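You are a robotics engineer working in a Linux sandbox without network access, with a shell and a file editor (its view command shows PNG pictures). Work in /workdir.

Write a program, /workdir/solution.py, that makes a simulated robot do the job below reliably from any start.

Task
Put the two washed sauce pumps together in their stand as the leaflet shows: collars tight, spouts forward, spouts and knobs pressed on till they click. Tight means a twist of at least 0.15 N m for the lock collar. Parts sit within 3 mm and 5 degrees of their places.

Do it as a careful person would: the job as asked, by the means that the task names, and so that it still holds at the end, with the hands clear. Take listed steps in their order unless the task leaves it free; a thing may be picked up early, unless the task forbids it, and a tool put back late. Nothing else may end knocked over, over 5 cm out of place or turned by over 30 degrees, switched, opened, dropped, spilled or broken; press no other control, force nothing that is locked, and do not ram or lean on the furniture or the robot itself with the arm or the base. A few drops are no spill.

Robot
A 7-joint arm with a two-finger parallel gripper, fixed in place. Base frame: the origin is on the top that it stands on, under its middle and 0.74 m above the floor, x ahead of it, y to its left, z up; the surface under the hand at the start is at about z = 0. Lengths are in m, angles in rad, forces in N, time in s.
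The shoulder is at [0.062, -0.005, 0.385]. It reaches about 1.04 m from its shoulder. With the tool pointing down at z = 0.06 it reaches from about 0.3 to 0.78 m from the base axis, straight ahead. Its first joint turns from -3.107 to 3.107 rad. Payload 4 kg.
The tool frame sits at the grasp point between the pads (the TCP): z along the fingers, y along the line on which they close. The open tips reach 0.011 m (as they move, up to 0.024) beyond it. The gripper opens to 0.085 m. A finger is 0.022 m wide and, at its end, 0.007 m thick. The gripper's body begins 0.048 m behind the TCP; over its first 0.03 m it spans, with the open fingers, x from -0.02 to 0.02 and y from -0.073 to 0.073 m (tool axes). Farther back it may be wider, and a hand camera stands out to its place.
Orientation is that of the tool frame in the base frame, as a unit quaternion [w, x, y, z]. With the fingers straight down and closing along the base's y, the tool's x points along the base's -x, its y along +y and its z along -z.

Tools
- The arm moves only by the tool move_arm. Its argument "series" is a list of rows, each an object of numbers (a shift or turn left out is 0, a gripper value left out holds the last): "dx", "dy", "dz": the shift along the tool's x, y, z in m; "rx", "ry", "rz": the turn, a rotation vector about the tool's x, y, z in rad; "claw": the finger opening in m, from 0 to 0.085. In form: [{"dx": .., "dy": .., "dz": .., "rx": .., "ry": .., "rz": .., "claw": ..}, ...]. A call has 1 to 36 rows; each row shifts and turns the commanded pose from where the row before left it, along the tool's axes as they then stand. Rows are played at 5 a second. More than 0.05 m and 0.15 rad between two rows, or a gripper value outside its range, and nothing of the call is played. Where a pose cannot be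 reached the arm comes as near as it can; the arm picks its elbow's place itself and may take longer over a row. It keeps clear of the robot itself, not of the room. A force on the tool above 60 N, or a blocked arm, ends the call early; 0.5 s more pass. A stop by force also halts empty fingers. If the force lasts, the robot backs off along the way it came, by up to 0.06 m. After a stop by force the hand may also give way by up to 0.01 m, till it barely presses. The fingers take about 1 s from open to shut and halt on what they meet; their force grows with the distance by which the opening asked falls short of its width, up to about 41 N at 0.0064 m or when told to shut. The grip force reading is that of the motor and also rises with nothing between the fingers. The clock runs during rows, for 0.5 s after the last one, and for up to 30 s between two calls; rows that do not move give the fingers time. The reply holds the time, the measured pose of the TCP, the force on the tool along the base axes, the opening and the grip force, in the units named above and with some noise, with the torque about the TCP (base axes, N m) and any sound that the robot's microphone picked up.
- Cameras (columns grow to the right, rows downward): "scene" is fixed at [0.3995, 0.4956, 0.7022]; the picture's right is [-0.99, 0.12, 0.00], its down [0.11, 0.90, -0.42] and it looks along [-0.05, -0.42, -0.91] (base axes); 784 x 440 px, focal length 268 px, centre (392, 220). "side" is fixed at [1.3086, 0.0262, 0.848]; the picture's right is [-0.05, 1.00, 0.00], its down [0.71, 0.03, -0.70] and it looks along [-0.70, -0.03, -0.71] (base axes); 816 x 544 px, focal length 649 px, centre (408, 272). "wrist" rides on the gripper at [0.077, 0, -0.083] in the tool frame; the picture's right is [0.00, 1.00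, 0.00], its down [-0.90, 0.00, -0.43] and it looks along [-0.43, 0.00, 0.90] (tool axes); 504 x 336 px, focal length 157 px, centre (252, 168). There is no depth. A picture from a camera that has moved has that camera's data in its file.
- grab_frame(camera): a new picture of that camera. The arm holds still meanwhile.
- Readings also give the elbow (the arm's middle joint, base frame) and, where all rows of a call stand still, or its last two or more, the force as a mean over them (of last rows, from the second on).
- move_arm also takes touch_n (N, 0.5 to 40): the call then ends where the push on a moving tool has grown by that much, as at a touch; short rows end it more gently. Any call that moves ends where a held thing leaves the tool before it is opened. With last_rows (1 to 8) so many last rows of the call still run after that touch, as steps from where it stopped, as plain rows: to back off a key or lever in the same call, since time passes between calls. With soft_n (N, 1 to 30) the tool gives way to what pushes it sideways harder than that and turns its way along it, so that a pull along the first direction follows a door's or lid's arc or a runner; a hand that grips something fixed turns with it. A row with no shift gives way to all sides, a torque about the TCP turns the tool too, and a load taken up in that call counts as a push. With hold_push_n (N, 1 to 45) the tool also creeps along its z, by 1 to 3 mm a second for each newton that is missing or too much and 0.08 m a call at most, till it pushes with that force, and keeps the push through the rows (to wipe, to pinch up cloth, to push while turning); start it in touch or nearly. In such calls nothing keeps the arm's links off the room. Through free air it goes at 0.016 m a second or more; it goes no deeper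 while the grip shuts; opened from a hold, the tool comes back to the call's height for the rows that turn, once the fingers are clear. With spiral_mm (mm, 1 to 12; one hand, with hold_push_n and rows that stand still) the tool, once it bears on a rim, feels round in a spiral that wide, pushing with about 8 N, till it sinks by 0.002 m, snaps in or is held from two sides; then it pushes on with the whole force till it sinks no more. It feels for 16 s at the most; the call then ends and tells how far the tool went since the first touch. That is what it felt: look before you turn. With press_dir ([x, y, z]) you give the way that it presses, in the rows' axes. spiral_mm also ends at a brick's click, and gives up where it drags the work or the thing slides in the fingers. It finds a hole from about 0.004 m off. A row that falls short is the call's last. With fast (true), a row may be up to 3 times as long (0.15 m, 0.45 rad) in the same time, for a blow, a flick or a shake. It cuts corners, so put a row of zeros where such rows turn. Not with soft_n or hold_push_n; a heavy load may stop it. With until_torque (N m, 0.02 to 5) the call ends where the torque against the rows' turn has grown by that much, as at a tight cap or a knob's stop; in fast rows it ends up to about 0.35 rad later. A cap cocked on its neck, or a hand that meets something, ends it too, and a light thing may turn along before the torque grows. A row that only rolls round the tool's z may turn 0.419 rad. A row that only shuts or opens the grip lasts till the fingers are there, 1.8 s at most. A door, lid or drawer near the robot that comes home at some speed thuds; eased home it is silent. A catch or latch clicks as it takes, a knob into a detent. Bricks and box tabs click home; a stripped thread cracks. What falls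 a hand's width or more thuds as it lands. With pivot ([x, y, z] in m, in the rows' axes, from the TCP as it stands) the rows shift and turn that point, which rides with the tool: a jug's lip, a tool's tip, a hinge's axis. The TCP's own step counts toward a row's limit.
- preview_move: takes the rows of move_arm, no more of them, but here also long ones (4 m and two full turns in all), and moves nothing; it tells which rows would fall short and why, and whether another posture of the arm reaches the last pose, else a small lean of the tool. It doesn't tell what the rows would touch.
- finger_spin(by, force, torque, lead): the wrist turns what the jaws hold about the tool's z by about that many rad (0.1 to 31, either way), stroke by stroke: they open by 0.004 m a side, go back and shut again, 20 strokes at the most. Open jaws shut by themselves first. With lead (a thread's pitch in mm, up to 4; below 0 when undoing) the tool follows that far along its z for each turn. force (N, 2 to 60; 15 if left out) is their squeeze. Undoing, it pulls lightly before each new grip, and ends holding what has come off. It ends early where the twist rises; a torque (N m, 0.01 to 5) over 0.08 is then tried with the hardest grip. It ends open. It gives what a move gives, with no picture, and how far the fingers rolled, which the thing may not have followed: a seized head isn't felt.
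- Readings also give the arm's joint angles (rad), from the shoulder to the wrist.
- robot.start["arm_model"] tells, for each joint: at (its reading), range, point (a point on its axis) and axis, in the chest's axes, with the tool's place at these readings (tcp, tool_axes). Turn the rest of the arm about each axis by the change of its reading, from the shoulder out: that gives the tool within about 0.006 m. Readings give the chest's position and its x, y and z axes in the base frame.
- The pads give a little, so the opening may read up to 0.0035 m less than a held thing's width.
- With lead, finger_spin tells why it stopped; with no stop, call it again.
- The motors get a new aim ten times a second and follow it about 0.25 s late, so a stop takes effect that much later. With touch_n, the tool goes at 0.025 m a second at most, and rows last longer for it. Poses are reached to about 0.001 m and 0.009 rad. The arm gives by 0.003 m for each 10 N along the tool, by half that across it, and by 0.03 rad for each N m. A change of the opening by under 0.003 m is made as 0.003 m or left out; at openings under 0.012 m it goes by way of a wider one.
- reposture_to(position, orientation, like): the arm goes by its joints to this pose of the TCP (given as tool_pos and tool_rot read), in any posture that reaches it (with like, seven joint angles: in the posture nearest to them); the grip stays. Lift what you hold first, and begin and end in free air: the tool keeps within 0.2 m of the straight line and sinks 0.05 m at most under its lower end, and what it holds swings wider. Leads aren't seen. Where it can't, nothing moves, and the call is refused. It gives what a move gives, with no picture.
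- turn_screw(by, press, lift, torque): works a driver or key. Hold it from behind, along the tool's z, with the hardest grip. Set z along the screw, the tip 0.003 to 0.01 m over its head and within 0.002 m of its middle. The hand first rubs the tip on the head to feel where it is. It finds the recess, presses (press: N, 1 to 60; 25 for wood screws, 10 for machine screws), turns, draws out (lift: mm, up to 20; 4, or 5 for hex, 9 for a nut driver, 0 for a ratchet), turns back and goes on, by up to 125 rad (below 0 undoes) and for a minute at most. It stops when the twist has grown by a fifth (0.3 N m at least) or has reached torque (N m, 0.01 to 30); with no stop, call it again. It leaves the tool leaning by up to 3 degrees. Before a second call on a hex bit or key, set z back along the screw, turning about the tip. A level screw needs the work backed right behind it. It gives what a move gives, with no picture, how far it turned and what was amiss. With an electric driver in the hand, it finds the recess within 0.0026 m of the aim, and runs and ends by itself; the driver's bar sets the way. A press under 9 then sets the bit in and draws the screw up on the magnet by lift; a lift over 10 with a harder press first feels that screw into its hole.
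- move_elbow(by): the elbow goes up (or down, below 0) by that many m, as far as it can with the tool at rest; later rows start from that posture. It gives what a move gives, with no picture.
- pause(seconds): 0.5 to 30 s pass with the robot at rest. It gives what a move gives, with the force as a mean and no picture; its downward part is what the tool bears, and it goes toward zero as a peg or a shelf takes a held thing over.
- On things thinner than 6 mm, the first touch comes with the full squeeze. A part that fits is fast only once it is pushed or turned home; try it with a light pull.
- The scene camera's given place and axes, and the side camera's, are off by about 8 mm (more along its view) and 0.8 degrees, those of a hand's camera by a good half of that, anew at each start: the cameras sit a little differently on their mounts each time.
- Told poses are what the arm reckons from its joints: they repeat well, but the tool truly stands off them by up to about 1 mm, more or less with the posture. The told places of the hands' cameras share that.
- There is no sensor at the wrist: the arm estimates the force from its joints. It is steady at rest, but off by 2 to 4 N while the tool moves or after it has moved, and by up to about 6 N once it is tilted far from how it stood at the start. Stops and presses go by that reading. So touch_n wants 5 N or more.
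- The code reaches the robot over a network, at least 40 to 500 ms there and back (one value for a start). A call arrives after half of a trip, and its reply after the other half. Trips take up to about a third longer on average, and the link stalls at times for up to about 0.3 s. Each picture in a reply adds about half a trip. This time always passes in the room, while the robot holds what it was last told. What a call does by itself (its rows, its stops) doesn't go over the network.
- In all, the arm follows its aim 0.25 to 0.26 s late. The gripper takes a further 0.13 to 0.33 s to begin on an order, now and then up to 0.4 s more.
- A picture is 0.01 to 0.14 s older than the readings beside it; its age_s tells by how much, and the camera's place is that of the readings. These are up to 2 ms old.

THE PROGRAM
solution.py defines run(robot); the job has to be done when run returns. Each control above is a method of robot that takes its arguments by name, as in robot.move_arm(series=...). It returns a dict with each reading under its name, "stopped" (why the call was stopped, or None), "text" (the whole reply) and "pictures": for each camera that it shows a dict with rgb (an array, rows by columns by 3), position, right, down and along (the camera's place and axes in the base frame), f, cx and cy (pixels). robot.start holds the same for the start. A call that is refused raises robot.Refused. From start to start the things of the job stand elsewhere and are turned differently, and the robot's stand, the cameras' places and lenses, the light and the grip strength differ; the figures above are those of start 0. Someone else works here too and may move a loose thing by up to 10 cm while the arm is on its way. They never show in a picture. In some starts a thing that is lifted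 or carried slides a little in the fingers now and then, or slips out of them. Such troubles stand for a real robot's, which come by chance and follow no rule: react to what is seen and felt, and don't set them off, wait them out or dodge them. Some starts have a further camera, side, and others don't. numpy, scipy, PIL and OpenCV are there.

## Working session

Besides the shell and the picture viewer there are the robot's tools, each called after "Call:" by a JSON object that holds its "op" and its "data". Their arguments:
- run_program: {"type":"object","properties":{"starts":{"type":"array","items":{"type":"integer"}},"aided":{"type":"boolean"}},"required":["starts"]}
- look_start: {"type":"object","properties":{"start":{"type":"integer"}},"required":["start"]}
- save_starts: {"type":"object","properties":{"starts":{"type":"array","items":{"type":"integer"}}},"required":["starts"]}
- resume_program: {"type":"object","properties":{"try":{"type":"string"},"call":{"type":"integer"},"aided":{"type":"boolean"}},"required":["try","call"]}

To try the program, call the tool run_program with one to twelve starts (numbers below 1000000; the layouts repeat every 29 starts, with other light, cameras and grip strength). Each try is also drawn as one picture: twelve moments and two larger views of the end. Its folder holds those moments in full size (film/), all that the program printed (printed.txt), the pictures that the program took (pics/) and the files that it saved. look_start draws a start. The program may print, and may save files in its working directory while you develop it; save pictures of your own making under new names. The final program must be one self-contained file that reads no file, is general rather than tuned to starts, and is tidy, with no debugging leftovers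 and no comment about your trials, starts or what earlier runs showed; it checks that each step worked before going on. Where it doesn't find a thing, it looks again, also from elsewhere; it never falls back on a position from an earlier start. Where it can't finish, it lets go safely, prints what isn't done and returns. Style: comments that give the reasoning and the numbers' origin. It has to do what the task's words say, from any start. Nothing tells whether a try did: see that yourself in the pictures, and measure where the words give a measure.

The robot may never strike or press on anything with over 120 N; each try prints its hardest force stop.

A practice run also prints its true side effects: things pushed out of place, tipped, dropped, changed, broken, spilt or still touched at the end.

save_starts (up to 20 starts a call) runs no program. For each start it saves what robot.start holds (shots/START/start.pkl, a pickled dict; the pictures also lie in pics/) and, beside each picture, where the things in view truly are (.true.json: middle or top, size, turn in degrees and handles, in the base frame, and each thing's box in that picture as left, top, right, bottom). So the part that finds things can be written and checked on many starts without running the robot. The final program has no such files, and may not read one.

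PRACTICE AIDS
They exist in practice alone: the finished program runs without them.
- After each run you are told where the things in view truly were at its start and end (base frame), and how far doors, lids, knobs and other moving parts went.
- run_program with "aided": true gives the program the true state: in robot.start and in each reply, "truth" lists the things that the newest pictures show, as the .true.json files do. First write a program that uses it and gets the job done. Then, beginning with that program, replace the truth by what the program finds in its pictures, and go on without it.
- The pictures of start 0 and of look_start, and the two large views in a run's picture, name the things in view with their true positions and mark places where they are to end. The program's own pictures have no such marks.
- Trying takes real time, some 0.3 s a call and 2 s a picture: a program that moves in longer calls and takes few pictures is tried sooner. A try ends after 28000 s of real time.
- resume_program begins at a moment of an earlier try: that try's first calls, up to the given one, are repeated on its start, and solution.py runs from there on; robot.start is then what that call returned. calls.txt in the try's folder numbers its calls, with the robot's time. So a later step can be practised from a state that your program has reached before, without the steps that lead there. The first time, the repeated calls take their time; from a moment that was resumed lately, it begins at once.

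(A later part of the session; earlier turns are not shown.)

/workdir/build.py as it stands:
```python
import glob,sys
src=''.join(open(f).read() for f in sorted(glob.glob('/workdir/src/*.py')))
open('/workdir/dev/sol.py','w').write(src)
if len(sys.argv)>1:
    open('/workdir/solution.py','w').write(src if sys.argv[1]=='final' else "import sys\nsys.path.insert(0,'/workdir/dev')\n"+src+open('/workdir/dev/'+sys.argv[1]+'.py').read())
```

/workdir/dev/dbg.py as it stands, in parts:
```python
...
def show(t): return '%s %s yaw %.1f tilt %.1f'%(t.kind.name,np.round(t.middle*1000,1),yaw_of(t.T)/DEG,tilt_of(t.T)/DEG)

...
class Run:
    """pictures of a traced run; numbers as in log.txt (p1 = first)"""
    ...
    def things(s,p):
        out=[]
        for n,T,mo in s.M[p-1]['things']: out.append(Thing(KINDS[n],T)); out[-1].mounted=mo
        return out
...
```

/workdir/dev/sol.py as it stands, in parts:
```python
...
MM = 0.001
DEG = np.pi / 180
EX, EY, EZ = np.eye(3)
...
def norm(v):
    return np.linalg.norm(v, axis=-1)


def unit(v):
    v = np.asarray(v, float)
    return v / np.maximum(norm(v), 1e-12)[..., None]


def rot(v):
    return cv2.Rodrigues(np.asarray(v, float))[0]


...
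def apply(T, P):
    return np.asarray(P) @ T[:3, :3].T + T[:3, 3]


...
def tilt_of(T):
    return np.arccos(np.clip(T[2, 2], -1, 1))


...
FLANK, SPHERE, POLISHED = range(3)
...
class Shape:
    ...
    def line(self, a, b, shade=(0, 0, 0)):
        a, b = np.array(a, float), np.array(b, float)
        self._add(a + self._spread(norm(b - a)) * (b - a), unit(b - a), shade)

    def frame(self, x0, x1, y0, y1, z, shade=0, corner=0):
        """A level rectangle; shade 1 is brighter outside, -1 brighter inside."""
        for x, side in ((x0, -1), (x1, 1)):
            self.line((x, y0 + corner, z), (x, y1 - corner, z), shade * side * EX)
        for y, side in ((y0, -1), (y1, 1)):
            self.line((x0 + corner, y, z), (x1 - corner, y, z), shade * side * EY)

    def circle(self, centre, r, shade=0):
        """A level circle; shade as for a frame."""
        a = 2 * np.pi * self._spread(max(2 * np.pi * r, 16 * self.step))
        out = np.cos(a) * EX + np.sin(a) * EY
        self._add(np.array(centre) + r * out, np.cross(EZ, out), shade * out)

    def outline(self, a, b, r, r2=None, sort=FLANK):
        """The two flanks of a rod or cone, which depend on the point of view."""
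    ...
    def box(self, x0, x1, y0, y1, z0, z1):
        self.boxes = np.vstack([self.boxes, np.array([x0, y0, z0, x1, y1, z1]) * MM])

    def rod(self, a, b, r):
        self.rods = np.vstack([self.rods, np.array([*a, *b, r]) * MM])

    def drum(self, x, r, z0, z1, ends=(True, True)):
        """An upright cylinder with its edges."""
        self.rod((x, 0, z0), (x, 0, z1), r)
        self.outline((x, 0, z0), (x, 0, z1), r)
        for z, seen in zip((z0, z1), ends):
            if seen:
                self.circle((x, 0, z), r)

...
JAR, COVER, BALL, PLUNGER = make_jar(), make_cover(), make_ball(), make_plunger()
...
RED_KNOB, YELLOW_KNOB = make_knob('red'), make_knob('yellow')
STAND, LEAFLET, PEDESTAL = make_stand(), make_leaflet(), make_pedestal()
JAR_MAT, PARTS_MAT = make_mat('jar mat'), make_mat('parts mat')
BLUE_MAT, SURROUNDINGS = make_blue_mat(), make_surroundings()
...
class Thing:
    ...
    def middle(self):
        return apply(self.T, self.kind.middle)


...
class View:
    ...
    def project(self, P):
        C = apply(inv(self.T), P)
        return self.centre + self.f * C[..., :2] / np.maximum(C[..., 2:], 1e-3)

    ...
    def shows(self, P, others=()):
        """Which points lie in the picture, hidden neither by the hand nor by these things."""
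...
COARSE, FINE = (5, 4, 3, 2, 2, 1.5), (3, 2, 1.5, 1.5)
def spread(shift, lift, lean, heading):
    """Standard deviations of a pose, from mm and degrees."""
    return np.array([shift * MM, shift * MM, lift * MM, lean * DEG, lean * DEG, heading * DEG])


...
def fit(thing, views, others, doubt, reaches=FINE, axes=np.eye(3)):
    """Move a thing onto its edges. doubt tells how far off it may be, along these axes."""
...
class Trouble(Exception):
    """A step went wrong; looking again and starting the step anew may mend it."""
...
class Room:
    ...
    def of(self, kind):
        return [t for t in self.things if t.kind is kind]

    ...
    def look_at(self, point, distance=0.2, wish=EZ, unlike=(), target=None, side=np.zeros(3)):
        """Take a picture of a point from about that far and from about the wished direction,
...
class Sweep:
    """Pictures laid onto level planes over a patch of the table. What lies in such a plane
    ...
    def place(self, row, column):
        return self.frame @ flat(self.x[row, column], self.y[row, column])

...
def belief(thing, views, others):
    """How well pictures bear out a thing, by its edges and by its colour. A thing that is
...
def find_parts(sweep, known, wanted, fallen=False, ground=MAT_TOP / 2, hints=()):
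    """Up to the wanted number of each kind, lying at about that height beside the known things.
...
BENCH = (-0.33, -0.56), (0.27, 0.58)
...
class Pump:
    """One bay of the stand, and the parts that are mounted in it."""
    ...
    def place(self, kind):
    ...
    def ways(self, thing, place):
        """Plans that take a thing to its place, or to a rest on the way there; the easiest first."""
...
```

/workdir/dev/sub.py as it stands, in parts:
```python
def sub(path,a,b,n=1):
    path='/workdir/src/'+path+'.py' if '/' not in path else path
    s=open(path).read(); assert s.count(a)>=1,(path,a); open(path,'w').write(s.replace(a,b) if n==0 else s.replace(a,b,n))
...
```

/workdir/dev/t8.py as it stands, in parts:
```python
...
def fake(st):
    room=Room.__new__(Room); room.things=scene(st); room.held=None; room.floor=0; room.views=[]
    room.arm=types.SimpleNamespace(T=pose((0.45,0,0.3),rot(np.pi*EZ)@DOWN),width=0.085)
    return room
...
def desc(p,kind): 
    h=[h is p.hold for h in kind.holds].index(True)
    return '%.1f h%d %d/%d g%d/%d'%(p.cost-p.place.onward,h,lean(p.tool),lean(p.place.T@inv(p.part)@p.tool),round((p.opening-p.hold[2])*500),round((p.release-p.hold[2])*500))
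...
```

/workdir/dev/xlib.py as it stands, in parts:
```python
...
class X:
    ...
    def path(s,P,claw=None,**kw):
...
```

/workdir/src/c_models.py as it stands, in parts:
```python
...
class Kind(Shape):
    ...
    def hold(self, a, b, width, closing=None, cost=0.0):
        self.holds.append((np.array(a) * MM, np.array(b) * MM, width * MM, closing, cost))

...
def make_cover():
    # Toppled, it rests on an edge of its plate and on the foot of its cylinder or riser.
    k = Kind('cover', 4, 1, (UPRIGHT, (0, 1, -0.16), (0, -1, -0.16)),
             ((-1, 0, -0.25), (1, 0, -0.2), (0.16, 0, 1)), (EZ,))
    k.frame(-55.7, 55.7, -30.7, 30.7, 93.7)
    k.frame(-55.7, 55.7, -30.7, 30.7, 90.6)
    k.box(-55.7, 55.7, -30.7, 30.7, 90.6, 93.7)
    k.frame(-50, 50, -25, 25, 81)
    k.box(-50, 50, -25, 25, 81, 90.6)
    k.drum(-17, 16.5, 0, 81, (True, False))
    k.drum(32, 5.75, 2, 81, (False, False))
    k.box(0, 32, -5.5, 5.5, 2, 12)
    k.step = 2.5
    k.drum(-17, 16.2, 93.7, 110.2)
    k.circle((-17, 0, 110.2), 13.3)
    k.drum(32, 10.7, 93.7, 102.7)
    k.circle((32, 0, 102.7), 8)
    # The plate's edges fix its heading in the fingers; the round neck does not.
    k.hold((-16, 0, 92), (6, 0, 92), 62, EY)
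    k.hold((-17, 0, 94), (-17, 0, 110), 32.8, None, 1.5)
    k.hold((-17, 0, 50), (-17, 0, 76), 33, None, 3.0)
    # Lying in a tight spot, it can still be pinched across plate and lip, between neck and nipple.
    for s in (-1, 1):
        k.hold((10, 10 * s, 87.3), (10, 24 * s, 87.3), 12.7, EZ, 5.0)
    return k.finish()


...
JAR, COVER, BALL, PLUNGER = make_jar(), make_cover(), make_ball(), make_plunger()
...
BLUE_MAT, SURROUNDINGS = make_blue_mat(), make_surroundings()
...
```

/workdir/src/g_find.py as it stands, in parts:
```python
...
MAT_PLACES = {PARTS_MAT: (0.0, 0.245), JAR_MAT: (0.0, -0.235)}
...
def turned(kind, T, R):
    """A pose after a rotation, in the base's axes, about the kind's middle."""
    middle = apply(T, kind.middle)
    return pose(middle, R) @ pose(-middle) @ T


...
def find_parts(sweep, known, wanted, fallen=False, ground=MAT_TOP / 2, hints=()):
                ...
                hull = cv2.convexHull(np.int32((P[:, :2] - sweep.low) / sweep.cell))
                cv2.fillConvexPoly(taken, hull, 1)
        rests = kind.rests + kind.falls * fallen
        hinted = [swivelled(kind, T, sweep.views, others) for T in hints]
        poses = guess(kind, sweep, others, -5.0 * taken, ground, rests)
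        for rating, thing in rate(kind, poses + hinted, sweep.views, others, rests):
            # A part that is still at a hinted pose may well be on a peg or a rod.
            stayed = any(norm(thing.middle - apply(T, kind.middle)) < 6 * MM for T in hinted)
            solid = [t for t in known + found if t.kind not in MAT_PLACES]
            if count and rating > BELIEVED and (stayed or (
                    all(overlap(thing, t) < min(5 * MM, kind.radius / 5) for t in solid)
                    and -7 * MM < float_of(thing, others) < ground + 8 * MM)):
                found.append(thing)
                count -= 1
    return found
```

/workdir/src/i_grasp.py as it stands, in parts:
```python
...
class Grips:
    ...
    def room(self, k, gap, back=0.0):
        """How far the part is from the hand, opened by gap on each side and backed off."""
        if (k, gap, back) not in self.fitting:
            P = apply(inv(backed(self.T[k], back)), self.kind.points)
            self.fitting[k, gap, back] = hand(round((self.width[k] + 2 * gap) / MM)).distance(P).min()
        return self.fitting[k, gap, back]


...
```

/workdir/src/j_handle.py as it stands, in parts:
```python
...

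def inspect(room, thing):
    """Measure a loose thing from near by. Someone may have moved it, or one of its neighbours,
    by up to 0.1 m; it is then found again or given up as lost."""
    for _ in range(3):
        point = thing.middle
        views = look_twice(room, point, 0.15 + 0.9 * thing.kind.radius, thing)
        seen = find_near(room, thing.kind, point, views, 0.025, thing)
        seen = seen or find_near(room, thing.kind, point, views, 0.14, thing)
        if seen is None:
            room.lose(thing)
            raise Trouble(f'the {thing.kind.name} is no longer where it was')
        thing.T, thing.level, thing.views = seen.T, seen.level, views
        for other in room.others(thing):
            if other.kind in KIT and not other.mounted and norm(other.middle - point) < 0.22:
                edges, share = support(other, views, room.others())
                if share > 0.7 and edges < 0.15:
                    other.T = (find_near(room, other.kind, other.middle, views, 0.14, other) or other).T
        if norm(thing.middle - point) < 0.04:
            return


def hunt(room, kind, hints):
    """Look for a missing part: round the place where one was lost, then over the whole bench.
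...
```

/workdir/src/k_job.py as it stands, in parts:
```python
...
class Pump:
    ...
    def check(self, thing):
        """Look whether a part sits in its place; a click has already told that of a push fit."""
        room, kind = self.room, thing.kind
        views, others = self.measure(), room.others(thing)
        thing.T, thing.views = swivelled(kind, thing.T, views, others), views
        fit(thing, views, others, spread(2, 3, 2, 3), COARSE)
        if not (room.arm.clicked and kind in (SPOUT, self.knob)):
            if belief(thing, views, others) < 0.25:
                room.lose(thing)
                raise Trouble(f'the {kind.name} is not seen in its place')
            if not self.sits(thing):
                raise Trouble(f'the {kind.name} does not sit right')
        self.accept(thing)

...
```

```bash
cd /workdir && cat > /tmp/e.py <<'E'
import sys; sys.path.insert(0,'/workdir/dev')
from sub import *
sub('src/c_models.py','''    k.frame(-50, 50, -25, 25, 81)
    k.box(-50, 50, -25, 25, 81, 90.6)
    k.drum(-17, 16.5, 0, 81, (True, False))
    k.drum(32, 5.75, 2, 81, (False, False))
    k.box(0, 32, -5.5, 5.5, 2, 12)
''','''    k.frame(-49, 49, -23.6, 23.6, 81, corner=6)
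    k.box(-49, 49, -23.6, 23.6, 81, 90.6)
    # Under the plate hang the cylinder and the riser, joined at their feet.
    for x, r, foot in ((-17, 16, 0), (33, 5.75, 2)):
        k.rod((x, 0, foot), (x, 0, 81), r)
        k.outline((x, 0, foot), (x, 0, 81), r, sort=POLISHED)
    k.circle((-17, 0, 0), 16)
    k.box(0, 32, -5.5, 5.5, 1.5, 12)
    for y, z in itertools.product((-5.5, 5.5), (1.5, 12)):
        k.line((0, y, z), (28, y, z))
''')
sub('src/c_models.py','k.hold((-17, 0, 50), (-17, 0, 76), 33, None, 3.0)','k.hold((-17, 0, 50), (-17, 0, 76), 32.5, None, 3.0)')
sub('src/g_find.py','''            solid = [t for t in known + found if t.kind not in MAT_PLACES]
''','''            solid = [t for t in known + found if t.kind not in (*MAT_PLACES, BLUE_MAT)]
''')
sub('src/j_handle.py','''def inspect(room, thing):''','''MOUTH = np.array([(x, y, 108) for x in range(-42, 43, 6) for y in range(-20, 21, 5)]) * MM
# On a wall, the grey values stray from a smooth shading by up to 5 %; in a mouth by 10 to 40 %.
OPEN = 0.07


def openness(T, views, others):
    """How unevenly lit the face is that a jar's pose has for the mouth; None if it isn't in sight."""
    P, found = apply(T, MOUTH), []
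    for view in views:
        shown = view.shows(P, others)
        if shown.mean() > 0.7 and unit(view.T[:3, 3] - P.mean(0)) @ T[:3, 2] > 0.4:
            grey, at = view.at(view.image, view.project(P[shown])[None])[0].mean(1), MOUTH[shown, :2]
            smooth = np.c_[np.ones(len(at)), at, at ** 2]
            found.append(np.std(grey - smooth @ np.linalg.lstsq(smooth, grey, rcond=None)[0]) / grey.mean())
    return max(found, default=None)


def find_mouth(room, jar):
    """A jar is as long as it is high, so its outline doesn't tell which of four faces is open.
    If it is none of those that can be seen, then it is one of the others."""
    others, rated = room.others(jar), []
    poses = [turned(JAR, jar.T, rot(k * np.pi / 2 * jar.T[:3, 1])) for k in range(4)]
    for T in sorted(poses, key=tilt_of):
        if tilt_of(T) < 135 * DEG and openness(T, jar.views, others) is None:
            with contextlib.suppress(Trouble):
                jar.views.append(room.look_at(apply(T, MOUTH).mean(0), 0.2, EZ + T[:3, 2], target=jar))
        rated.append((openness(T, jar.views, others) or OPEN, T))
        if tilt_of(T) < 45 * DEG and rated[-1][0] >= OPEN:
            break
    jar.T = max(rated, key=lambda face: face[0])[1]
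    if tilt_of(jar.T) > 45 * DEG or jar.T is not poses[0]:
        fit(jar, jar.views, others, spread(3, 3, 2, 2), COARSE)


def inspect(room, thing):''')
sub('src/j_handle.py','''        if norm(thing.middle - point) < 0.04:
            return
''','''        if norm(thing.middle - point) < 0.04:
            break
    if thing.kind is JAR:
        find_mouth(room, thing)
''')
sub('src/j_handle.py','''    if tilt_of(jar.T) > 45 * DEG or jar.T is not poses[0]:
        fit(jar''','''    if jar.T is not poses[0]:
        fit(jar''')
sub('src/k_job.py','''        fit(thing, views, others, spread(2, 3, 2, 3), COARSE)
        if not (room''','''        fit(thing, views, others, spread(2, 3, 2, 3), COARSE)
        if kind is JAR:
            find_mouth(room, thing)
        if not (room''')
E
python3 /tmp/e.py && python3 build.py && cat src/i_grasp.py && cat dev/t8.py | head -40
```

```text
# ---------------------------------------------------------------------------
# Choosing a grip that suits both where a part lies and where it is to go.
# ---------------------------------------------------------------------------

SPINS = np.arange(24) * 15 * DEG
# The hand comes in and backs off along its axis by this much, and lifts a part by that much:
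# enough to draw a cover out of its holder, which is 33 mm deep.
BACK_OFF, LIFT = 55 * MM, 45 * MM
# A part waits this far above its host while the camera looks past it.
HOVER = 35 * MM


@dataclasses.dataclass(eq=False)
class Place:
    """Where a part is to be set down: a pose in the frame of its host."""

    host: Thing
    offset: np.ndarray
    entry: float = 0.0    # from how far above that pose the two can touch
    play: float = 0.0     # the room to each side on the way in; 0 on open ground
    slack: float = 0.0    # how far above that pose the part may be let go
    beyond: float = 4 * MM  # how far the hand aims past it; that is enough to make a touch of 7 N
    guide: Thing = None   # a rod that the part has to be threaded on first
    firm: bool = False    # whether only the kind's first hold will do
    onward: float = 0.0   # if the part only waits here: the cost of the rest of the way
    goals: tuple = ()     # and the places that it may go on to

    @property
    def T(self):
        return self.host.T @ self.offset

    @property
    def shallow(self):
        return 5 * MM < self.entry < 10 * MM

    def after(self, motion, **changes):
        return dataclasses.replace(self, offset=self.offset @ motion, **changes)


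def likenesses(kind):
    """The turns of a part, in its own frame, that change nothing."""
    return [turn(EZ, angle) for angle in SPINS[::24 // (kind.turns or 24)]]


def alike(kind, T):
    """All poses that a part may be taken to have: a ball has no axis, and a ring no top."""
    poses = [T @ like for like in likenesses(kind)]
    if kind is BALL:
        poses += [turned(kind, P, rot(lean * DEG * P[:3, 1])) for P in poses for lean in (-40, -20, 20, 40)]
    if kind is RING and tilt_of(T) > 60 * DEG:
        poses += [turned(kind, P, rot(np.pi * P[:3, 0])) for P in poses]
    return np.array(poses)


def backed(T, by):
    return T @ up(-by)


class Grips:
    """All ways to hold a kind: tool poses in its frame, their holds, and what speaks against each.
    For a cramped spot they are tried in finer steps, and out to the very edge of the pads."""

    def __init__(self, kind, cramped):
        self.kind, self.fitting, rows = kind, {}, []
        pitches = np.arange(0, 360, 5) * DEG if cramped else SPINS
        for hold in kind.holds:
            a, b, width, closing, cost = hold
            axis, length, tip = unit(b - a), norm(b - a), tip_reach(width)
            if closing is None:
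                sides = [rot(axis * spin) @ EY for spin in (SPINS if kind.turns else SPINS[:1])]
            else:
                sides = [closing, -closing]
            # What is thin and lies low has to be pinched by a corner of the pads: the steps are finer.
            thin = 5 * MM < width < 25 * MM and kind is not PLUNGER
            asides = (0, -4, 4, -6, 6, -8, 8) if thin else (0, -7, 7)
            depths = np.arange(-3, 13, 1.5) if thin else (-6, -3, 0, 3, 5, 7, 10, 14)
            # Rubber still holds a round thing a millimetre short of its widest place.
            brink = 3.5 * MM * (cramped and thin and closing is None)
            asides += (-10, 10, -11.5, 11.5) * bool(brink)
            for pitch, aside, deep in itertools.product(pitches, asides, depths):
                # The hold's line in the plane of the pads, which are 22 mm wide and 37 mm long.
                middle = np.array([aside * MM, 0, tip - deep * MM])
                line = middle + np.outer(np.linspace(-0.5, 0.5, 21) * length, rot(-pitch * EY) @ -EZ)
                line = line[(np.abs(line[:, 0]) < 11 * MM + brink) & (line[:, 2] < tip + brink)
                            & (line[:, 2] > tip - 37 * MM)]
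                contact = length * len(line) / 21
                if contact < min(5 * MM, 0.99 * length):
                    continue
                margin = min(11 * MM - abs(line[:, 0].mean()), tip - line[:, 2].mean())
                if margin + brink < 2.4 * MM:
                    continue
                against = (cost + 2.5 * max(1 - contact / min(length, 14 * MM), 0)
                           + 2.5 * max(1 - margin / (6 * MM), 0) + 0.03 * abs(aside))
                for y in sides:
                    R = np.array([np.cross(y, -axis), y, -axis]).T @ rot(pitch * EY)
                    rows.append((pose((a + b) / 2 - R @ middle, R), hold, against))
        self.T, self.cost = np.array([row[0] for row in rows]), np.array([row[2] for row in rows])
        self.holds = [row[1] for row in rows]
        self.width = np.array([hold[2] for hold in self.holds])
        self.firm = np.array([hold is kind.holds[0] for hold in self.holds])

    def room(self, k, gap, back=0.0):
        """How far the part is from the hand, opened by gap on each side and backed off."""
        if (k, gap, back) not in self.fitting:
            P = apply(inv(backed(self.T[k], back)), self.kind.points)
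            self.fitting[k, gap, back] = hand(round((self.width[k] + 2 * gap) / MM)).distance(P).min()
        return self.fitting[k, gap, back]


grips_of = functools.lru_cache(maxsize=None)(Grips)


# Balls that lie within the hand (x, y, z, radius): a quick way to rule out most poses.
HAND_CORE = np.array([(0, 0, -139, 47), (0, 0, -258, 58), (0, 0, -67, 23), (0, 46, -67, 23), (0, -46, -67, 23),
                      (85, 0, -95, 16), (60, 29, -150, 20), (60, -29, -150, 20), (-45, 0, -95, 15)]) * MM


def awkwardness(tools, width, rise, obstacles):
    """What speaks against tool poses that have to be reached from that much higher up."""
    lean = 1 + tools[..., 2, 2]
    # The fingers' lowest corner has to stay above the table; at 80 degrees of lean the hand does not.
    low = (tools[..., 2, 3] + tools[..., 2, 2] * tip_reach(width) - np.abs(tools[..., 2, 0]) * 11 * MM
           - np.abs(tools[..., 2, 1]) * (width / 2 + 10 * MM))
    low -= ground_under(tools[..., :3, 3] + tools[..., :3, 2] * tip_reach(width)[:, None], obstacles.things)
    cost = np.where((low < MM) | (lean > 0.85), np.inf, 6 * lean)
    there = tools[np.isfinite(cost)]
    raised, back = there.copy(), there.copy()
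    raised[:, 2, 3] += rise
    back[:, :3, 3] -= BACK_OFF * there[:, :3, 2]
    cost[np.isfinite(cost)] += np.max([strain(T) for T in (there, raised, back)], 0)
    for *centre, radius in HAND_CORE:
        P = tools[np.isfinite(cost)][:, :3] @ (*centre, 1)
        hit = np.minimum(P[:, 2], obstacles.from_wall(P)) < radius
        hit |= np.isfinite(obstacles.tree.query(P, distance_upper_bound=radius)[0])
        cost[np.isfinite(cost)] += np.where(hit, np.inf, 0)
    return cost


def place_costs(grips, place, obstacles, usable=True):
    """What speaks against each grip at a place."""
    usable = usable & (grips.firm | (not place.firm))
    cost = np.full(len(grips.T), np.inf)
    cost[usable] = place.onward + awkwardness(shifted(place.T, EZ * place.slack) @ grips.T[usable],
                                              grips.width[usable], place.entry + HOVER, obstacles)
    return cost


def free_gap(grips, k, tool, obstacles, gaps, rise=0.0):
    """The widest of these gaps beside a part with which the hand is free at a pose and on its
    way to or from there; None if there is none."""
    width = grips.width[k]

    def free(T, opening, needed):
        return obstacles.hand_room(T, opening, enough=needed + MM) >= needed

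    if not all(free(shifted(tool, EZ * h), width, 1.2 * MM) for h in np.arange(0, rise + MM, 15 * MM)):
        return None
    for gap in gaps:
        gap = min(gap, (0.085 - width) / 2)
        if free(tool, width + gap, 1.2 * MM) and all(
                free(backed(tool, back), width + 2 * gap, (1.2 + 50 * back) * MM)
                and grips.room(k, gap, back) > min(gap - MM, 2 * MM) for back in np.arange(4) * BACK_OFF / 3):
            return gap
    return None


PICK_GAPS, RELEASE_GAPS = (11 * MM, 7 * MM, 4 * MM), (6 * MM, 3 * MM)


@dataclasses.dataclass
class Plan:
    """One grip that takes a part from where it lies to a place."""

    cost: float
    hold: tuple
    part: np.ndarray    # the pose that the part is taken to have
    tool: np.ndarray    # the tool's pose on it
    opening: float      # of the fingers, as they come in
    release: float      # and as they leave
    wish: Place         # the place as it was asked for
    place: Place        # the same, turned as suits the grip


def plans(room, thing, wishes, lift=LIFT, start=None, along=None):
    """Ways to lift a thing and bring it to any of these places in one grip, the easiest first.
    start is a pose to reckon from instead of its present one, along a thing that goes with it."""
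    kind, grips, obstacles = thing.kind, grips_of(thing.kind, thing.cramped), room.obstacles(thing, along)
    parts = alike(kind, thing.T if start is None else start)
    places = [wish.after(like) for wish in wishes for like in likenesses(kind)]
    if not places:
        return
    # All else being equal, the hand should have to turn but little from where it is.
    pick_cost = np.array([awkwardness(tools, grips.width, lift, obstacles)
                          + 0.1 * (3 - np.sum(tools[:, :3, :3] * room.arm.T[:3, :3], (1, 2)))
                          for tools in (part @ grips.T for part in parts)])
    place_cost = np.array([place_costs(grips, place, obstacles, np.isfinite(pick_cost.min(0))) for place in places])
    for place, cost in zip(places, place_cost):
        # The camera should see the host, with no tall neighbour in between.
        if place.play:
            mouth = apply(place.T, EZ * (place.entry + 2 * MM))
            eyes = (place.T @ grips.T[np.isfinite(cost)])[:, :3] @ (*LENS, 1) + EZ * (place.entry + HOVER)
            for other in room.others(thing, place.host, place.guide):
                if other.mounted and norm(other.middle - mouth) < 0.15:
                    back = inv(other.T)
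                    cost[np.isfinite(cost)] += 1.5 * other.kind.hides(apply(back, eyes), apply(back, mouth), 0)
    pick_order, place_order = pick_cost.argsort(0), place_cost.argsort(0)
    near_pick = obstacles.around(parts[0, :3, 3], 0.52)

    @functools.lru_cache(maxsize=None)
    def pick_gap(k, i):
        return free_gap(grips, k, parts[i] @ grips.T[k], near_pick, PICK_GAPS, lift)

    @functools.lru_cache(maxsize=None)
    def release_gap(k, j):
        tool = shifted(places[j].T, EZ * places[j].slack) @ grips.T[k]
        return free_gap(grips, k, tool, obstacles, RELEASE_GAPS, places[j].entry + HOVER)

    def enter(k, a, b):
        if a < len(parts) and b < len(places):
            cost = grips.cost[k] + pick_cost[pick_order[a, k], k] + place_cost[place_order[b, k], k]
            if np.isfinite(cost):
                heapq.heappush(queue, (cost, k, a, b, False))

    # The costly checks are made only for the most promising grip at a time.
    queue = []
    for k in range(len(grips.T)):
        enter(k, 0, 0)
    for _ in range(12000):
        if not queue:
            return
        cost, k, a, b, checked = heapq.heappop(queue)
        i, j = pick_order[a, k], place_order[b, k]
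        if checked:
            openings = grips.width[k] + 2 * np.array([pick_gap(k, i), release_gap(k, j)])
            pick, over = (T @ grips.T[k] for T in (parts[i], shifted(places[j].T, EZ * (places[j].entry + HOVER))))
            if not lift or route(to_chart(shifted(pick, EZ * lift)), over, obstacles, grips.width[k],
                                 (kind, inv(grips.T[k]))):
                yield Plan(cost, grips.holds[k], parts[i], pick, *openings,
                           wishes[j * len(wishes) // len(places)], places[j])
            enter(k, a + 1, b)
        elif grips.room(k, 0.6 * MM) < 0:
            continue
        elif pick_gap(k, i) is None:
            enter(k, a + 1, b)
        elif release_gap(k, j) is None:
            enter(k, a, b + 1)
        else:
            narrow = max(PICK_GAPS[0] - pick_gap(k, i), 0) + max(RELEASE_GAPS[0] - release_gap(k, j), 0)
            heapq.heappush(queue, (cost + 0.2 * narrow / MM, k, a, b, True))


# Setting a part down and taking it anew costs as much as a rather awkward grip.
REGRIP = 5


def leading_to(room, thing, rests, goals):
    """Those of the rests from which one grip seems to take a thing to any of the goals, each
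    with the cost of that."""
    kind, grips, obstacles = thing.kind, grips_of(thing.kind, thing.cramped), room.obstacles(thing)
    ahead = np.min([place_costs(grips, goal.after(like), obstacles) + grips.cost
                    for goal in goals for like in likenesses(kind)], 0, initial=np.inf)
    usable = np.isfinite(ahead)
    for rest in rests if usable.any() else ():
        tools = alike(kind, rest.T)[:, None] @ grips.T[usable]
        cost = awkwardness(tools, grips.width[usable], LIFT, obstacles) + ahead[usable]
        if np.isfinite(cost).any():
            yield dataclasses.replace(rest, onward=rest.onward + REGRIP + cost.min(), goals=goals)


def sure_plans(room, thing, places):
    """A few plans for each of the places, but for a rest only if the way on is really free."""
    places = list(places)
    for _ in range(14):
        some = list(itertools.islice(plans(room, thing, places), 3))
        if not some:
            return
        wish = some[0].wish
        places.remove(wish)
        if not wish.goals or next(plans(room, thing, wish.goals, start=wish.T), None):
            yield from (plan for plan in some if plan.wish is wish)


def open_places(room, thing, down):
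    """Where a thing may be set down for a new grip: the roomiest spot on each mat, and a roomy
    one on the bare table that is in easy reach."""
    kind, others, stand = thing.kind, room.others(thing), room.of(STAND)[0]
    rest = resting(kind, np.array(down, float))
    wide = norm(apply(rest, kind.points)[:, :2]).max()
    headings = SPINS[:1] if kind.turns == 0 and abs(down[2]) > 0.99 else SPINS[::2]
    points = np.vstack([apply(t.T, t.kind.points) for t in others])
    places = []
    for host in [t for t in others if t.kind in MAT_PLACES] + [stand]:
        # In steps of 20 mm; on the table they end well short of its front edge and of other jobs.
        xs, ys, z = (range(-9, 9), range(-22, 24), 0.0) if host is stand else (range(-4, 6), range(-3, 4), MAT_TOP)
        spots = np.array([(0.02 * x, 0.02 * y, z) for x in xs for y in ys])
        world = apply(host.T, spots)[:, :2]
        clear = cKDTree(points[points[:, 2] > z + 2 * MM, :2]).query(world)[0] - wide
        best = np.argmax(np.minimum(clear, 0.05) - 0.15 * np.abs(norm(world) - 0.48) if host is stand else clear)
        places += [Place(host, flat(*spots[best], heading) @ rest, slack=2 * MM * (kind.radius < 30 * MM),
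                         onward=float(host is stand)) for heading in headings if clear[best] > 8 * MM]
    return places


def peg_places(room):
    """A spout can't stand; it waits on one of the mat's pegs, which are 13 mm high."""
    mat = room.of(PARTS_MAT)[0]
    return [Place(mat, flat(x * MM, y * MM, MAT_TOP, heading), 13 * MM, 0.9 * MM, 2.5 * MM)
            for x, y in SPOUT_PEGS for heading in SPINS]


def vacant(room, thing, places):
    """Those of the places where the thing would be clear of all but its host."""
    return [place for place in places
            if all(overlap(Thing(thing.kind, place.T), other) < -3 * MM
                   for other in room.others(thing, place.host) if not (other.kind is VALVE and other.mounted))]


def all_rests(room, thing):
    """Everywhere that a thing can wait, in any way that it can lie."""
    rests = [rest for down in thing.kind.rests + thing.kind.falls for rest in open_places(room, thing, down)]
    return rests + (vacant(room, thing, peg_places(room)) if thing.kind is SPOUT else [])
from dbg import *
import time,sys,types
def fake(st):
    room=Room.__new__(Room); room.things=scene(st); room.held=None; room.floor=0; room.views=[]
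    room.arm=types.SimpleNamespace(T=pose((0.45,0,0.3),rot(np.pi*EZ)@DOWN),width=0.085)
    return room
def lean(T): return np.arccos(np.clip(-T[2,2],-1,1))/DEG+.5
def desc(p,kind): 
    h=[h is p.hold for h in kind.holds].index(True)
    return '%.1f h%d %d/%d g%d/%d'%(p.cost-p.place.onward,h,lean(p.tool),lean(p.place.T@inv(p.part)@p.tool),round((p.opening-p.hold[2])*500),round((p.release-p.hold[2])*500))
if __name__=='__main__':
  for st in map(int,sys.argv[1:]):
    room=fake(st); stand=room.things[0]; out=[]
    for t in list(room.things):
        if t.kind in KIT: square_up(t)
        if t.kind is VALVE and any(o.kind is VALVE and norm(o.middle-t.middle)<0.013 for o in room.things[:room.things.index(t)]): room.things.remove(t)
        if t.kind is COLLAR and t.T[2,2]<0: t.T=turned(COLLAR,t.T,rot(np.pi*EX))
    pumps=[Pump(room,stand,-0.0488,RED_KNOB),Pump(room,stand,0.0488,YELLOW_KNOB)]; T0=time.time()
    import sol
    def fake_move(room,thing,rests):
        p=next(sure_plans(room,thing,rests),None)
        out.append('  aside %s %s'%(thing.kind.name,p and (p.place.host.kind.name,int(tilt_of(p.place.T)/DEG),desc(p,thing.kind))))
        if p: thing.T=p.place.T
        return bool(p)
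    sol.move_aside=fake_move; clear_round_stand(room,pumps)
    for kind0 in (JAR,COVER,BALL,PLUNGER,COLLAR,RING,None,VALVE,SPOUT):
        for pump in pumps:
            kind=kind0 or pump.knob; place=pump.place(kind)
            if not room.loose(kind): out.append('no '+kind.name); continue
            thing=min(room.loose(kind),key=lambda t:norm(t.middle-place.T[:3,3])); t0=time.time(); where=np.round(apply(inv(stand.T),thing.middle)[:2]*100).astype(int)
            o=' %s %s t%d'%(kind.name,where,tilt_of(thing.T)/DEG)
            for n in range(5):
                p=next(pump.ways(thing,place),None)
                if p is None:
                    o+=' NONE'
                    try: make_room(room,thing); continue
                    except Trouble: n=9; break
                o+=' -> %s %s'%(p.place.host.kind.name[:3]+'%d'%(tilt_of(p.place.T)/DEG+.5) if p.place.onward else '',desc(p,kind)); thing.T=p.place.T
                if not p.place.onward: break
            if n or p.cost>6: out.append(o+' %.0fs'%(time.time()-t0))
```

```bash
cd /workdir/dev && cat > /tmp/a.py <<'E'
from dbg import *
from t8 import fake,desc
import time
for name in ('034_start189','034_start166','034_start169','031_start161','031_start186','027_start130','026_start124'):
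    R=Run(name); p0=[p for p in range(1,40) if len(R.M[p-1]['things'])>10][0]
    T=[t for t in R.things(p0+6) if t.kind in (STAND,LEAFLET,PEDESTAL,JAR_MAT,PARTS_MAT,BLUE_MAT,SURROUNDINGS)]; stand=[t for t in T if t.kind is STAND][0]
    V=[R.view(p,R.M[p0-1]['mount']) for p in range(1,p0)]
    sw=Sweep(V,stand.T,*BENCH,0.003)
    F=find_parts(sw,T,{COVER:3})
    print(name,p0,[(show(t),'%.2f'%belief(t,V,T)) for t in F],[ (t['centre'],t['tilt']) for t in R.M[p0]['truth'] if t['name']=='pump cover'])
    if name=='034_start189': cov=[t for t in F if t.middle[2]<0.04]
R=Run('034_start189'); room=fake(0); room.things=R.things(40)+cov; t=cov[0]
V=[R.view(p) for p in (43,60,34,73)]; fit(t,V,room.things,spread(3,3,3,3),COARSE); print(show(t),belief(t,V,room.things))
stand=room.of(STAND)[0]; pump=Pump(room,stand,0.0488,RED_KNOB); pump.parts[JAR]=min(room.of(JAR),key=lambda j:norm(j.middle-apply(stand.T,(0,0.05,0))))
t0=time.time()
for p in itertools.islice(pump.ways(t,pump.place(COVER)),3): print(desc(p,COVER),p.place.host.kind.name,tilt_of(p.place.T)/DEG,time.time()-t0)
R=Run('034_start170')
for ps,at,X in (((43,44,19,21),45,(0.666,0.246,0.05)),((49,50),51,(.478,-.063,.05)),((54,55),57,(.583,.034,.06)),((16,17),18,(.596,.21,.06))):
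    room.things=R.things(at); j=min(room.of(JAR),key=lambda t:norm(t.middle-X)); j.views=[R.view(p) for p in ps]
    def no(*a,**k): print('  look',np.round(a[0],3),np.round(a[2],2)); raise Trouble('')
    room.look_at=no; b=show(j); find_mouth(room,j); print(b,'->',show(j),np.round(j.T[:3,2],2))
E
./py /tmp/a.py
```

```text
034_start189 11 [('cover [ 650.9 -206.3   63.3] yaw 43.9 tilt 0.8', '0.58'), ('cover [ 812.  -385.1   28.7] yaw 42.1 tilt 79.5', '0.51')] [([0.814, -0.386, 0.029], 76), ([0.653, -0.206, 0.063], 0)]
034_start166 11 [('cover [ 569.1 -196.3   63.7] yaw 42.7 tilt 0.3', '0.60'), ('cover [ 654.6 -413.3   27.2] yaw 166.5 tilt 78.4', '0.52')] [([0.656, -0.414, 0.028], 78), ([0.57, -0.197, 0.063], 0)]
034_start169 11 [('cover [ 650.4 -179.9   65. ] yaw 44.2 tilt 1.0', '0.62'), ('cover [ 744.9 -410.9   30.1] yaw -1.8 tilt 80.4', '0.54')] [([0.746, -0.412, 0.029], 79), ([0.652, -0.181, 0.063], 0)]
031_start161 11 [('cover [ 895.3 -266.9   55. ] yaw -133.2 tilt 0.8', '0.58'), ('cover [ 678.3 -447.5   24.8] yaw -11.8 tilt 80.2', '0.51')] [([0.896, -0.268, 0.055], 0), ([0.679, -0.449, 0.025], 81)]
031_start186 11 [('cover [ 675.6 -226.6   62.8] yaw 38.3 tilt 1.2', '0.55'), ('cover [ 594.9 -425.2   24.6] yaw 122.3 tilt 80.7', '0.53')] [([0.596, -0.427, 0.025], 81), ([0.675, -0.227, 0.063], 0)]
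027_start130 11 [('cover [ 207.3 -417.5   55.9] yaw 81.3 tilt 0.7', '0.56'), ('cover [ 175.  -770.6   29.3] yaw -34.3 tilt 80.1', '0.52')] [([0.174, -0.771, 0.029], 78), ([0.207, -0.418, 0.055], 0)]
026_start124 11 [('cover [ 393.4 -186.3   64. ] yaw -34.8 tilt 0.6', '0.54'), ('cover [  84.7 -207.9   25.7] yaw -82.3 tilt 82.0', '0.45')] [([0.083, -0.208, 0.025], 81), ([0.393, -0.187, 0.063], 0)]
cover [ 812.9 -384.8   28.8] yaw 43.4 tilt 76.1 0.5759445489695567
4.8 h2 32/28 g11/6 stand 80.90972307917768 7.66774845123291
4.9 h2 32/28 g11/6 stand 80.90972307917768 7.667810440063477
4.9 h2 32/28 g11/6 stand 80.90972307917768 7.667843818664551
  look [0.699 0.289 0.049] [0.59 0.81 1.  ]
jar [667.5 245.1  49.7] yaw 31.2 tilt 178.9 -> jar [666.8 245.3  51.7] yaw -126.8 tilt 90.7 [ 0.58  0.81 -0.01]
  look [ 0.491 -0.115  0.051] [ 0.24 -0.97  1.01]
  look [ 0.465 -0.011  0.05 ] [-0.24  0.97  0.99]
jar [477.8 -63.   50.4] yaw 101.8 tilt 90.3 -> jar [477.8 -63.   50.4] yaw 106.4 tilt 89.5 [ 0.24 -0.97  0.01]
  look [0.622 0.073 0.06 ] [0.7  0.71 1.02]
  look [ 0.546 -0.004  0.058] [-0.7  -0.71  0.98]
jar [583.7  34.2  59.2] yaw -134.8 tilt 1.2 -> jar [585.   35.4  56.1] yaw -136.1 tilt 86.0 [0.71 0.7  0.07]
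jar [596.3 209.5  53.9] yaw 51.2 tilt 0.2 -> jar [596.3 209.5  53.9] yaw 51.2 tilt 0.2 [0. 0. 1.]
```

```bash
cd /workdir && python3 build.py trace
```

```text
(no output)
```

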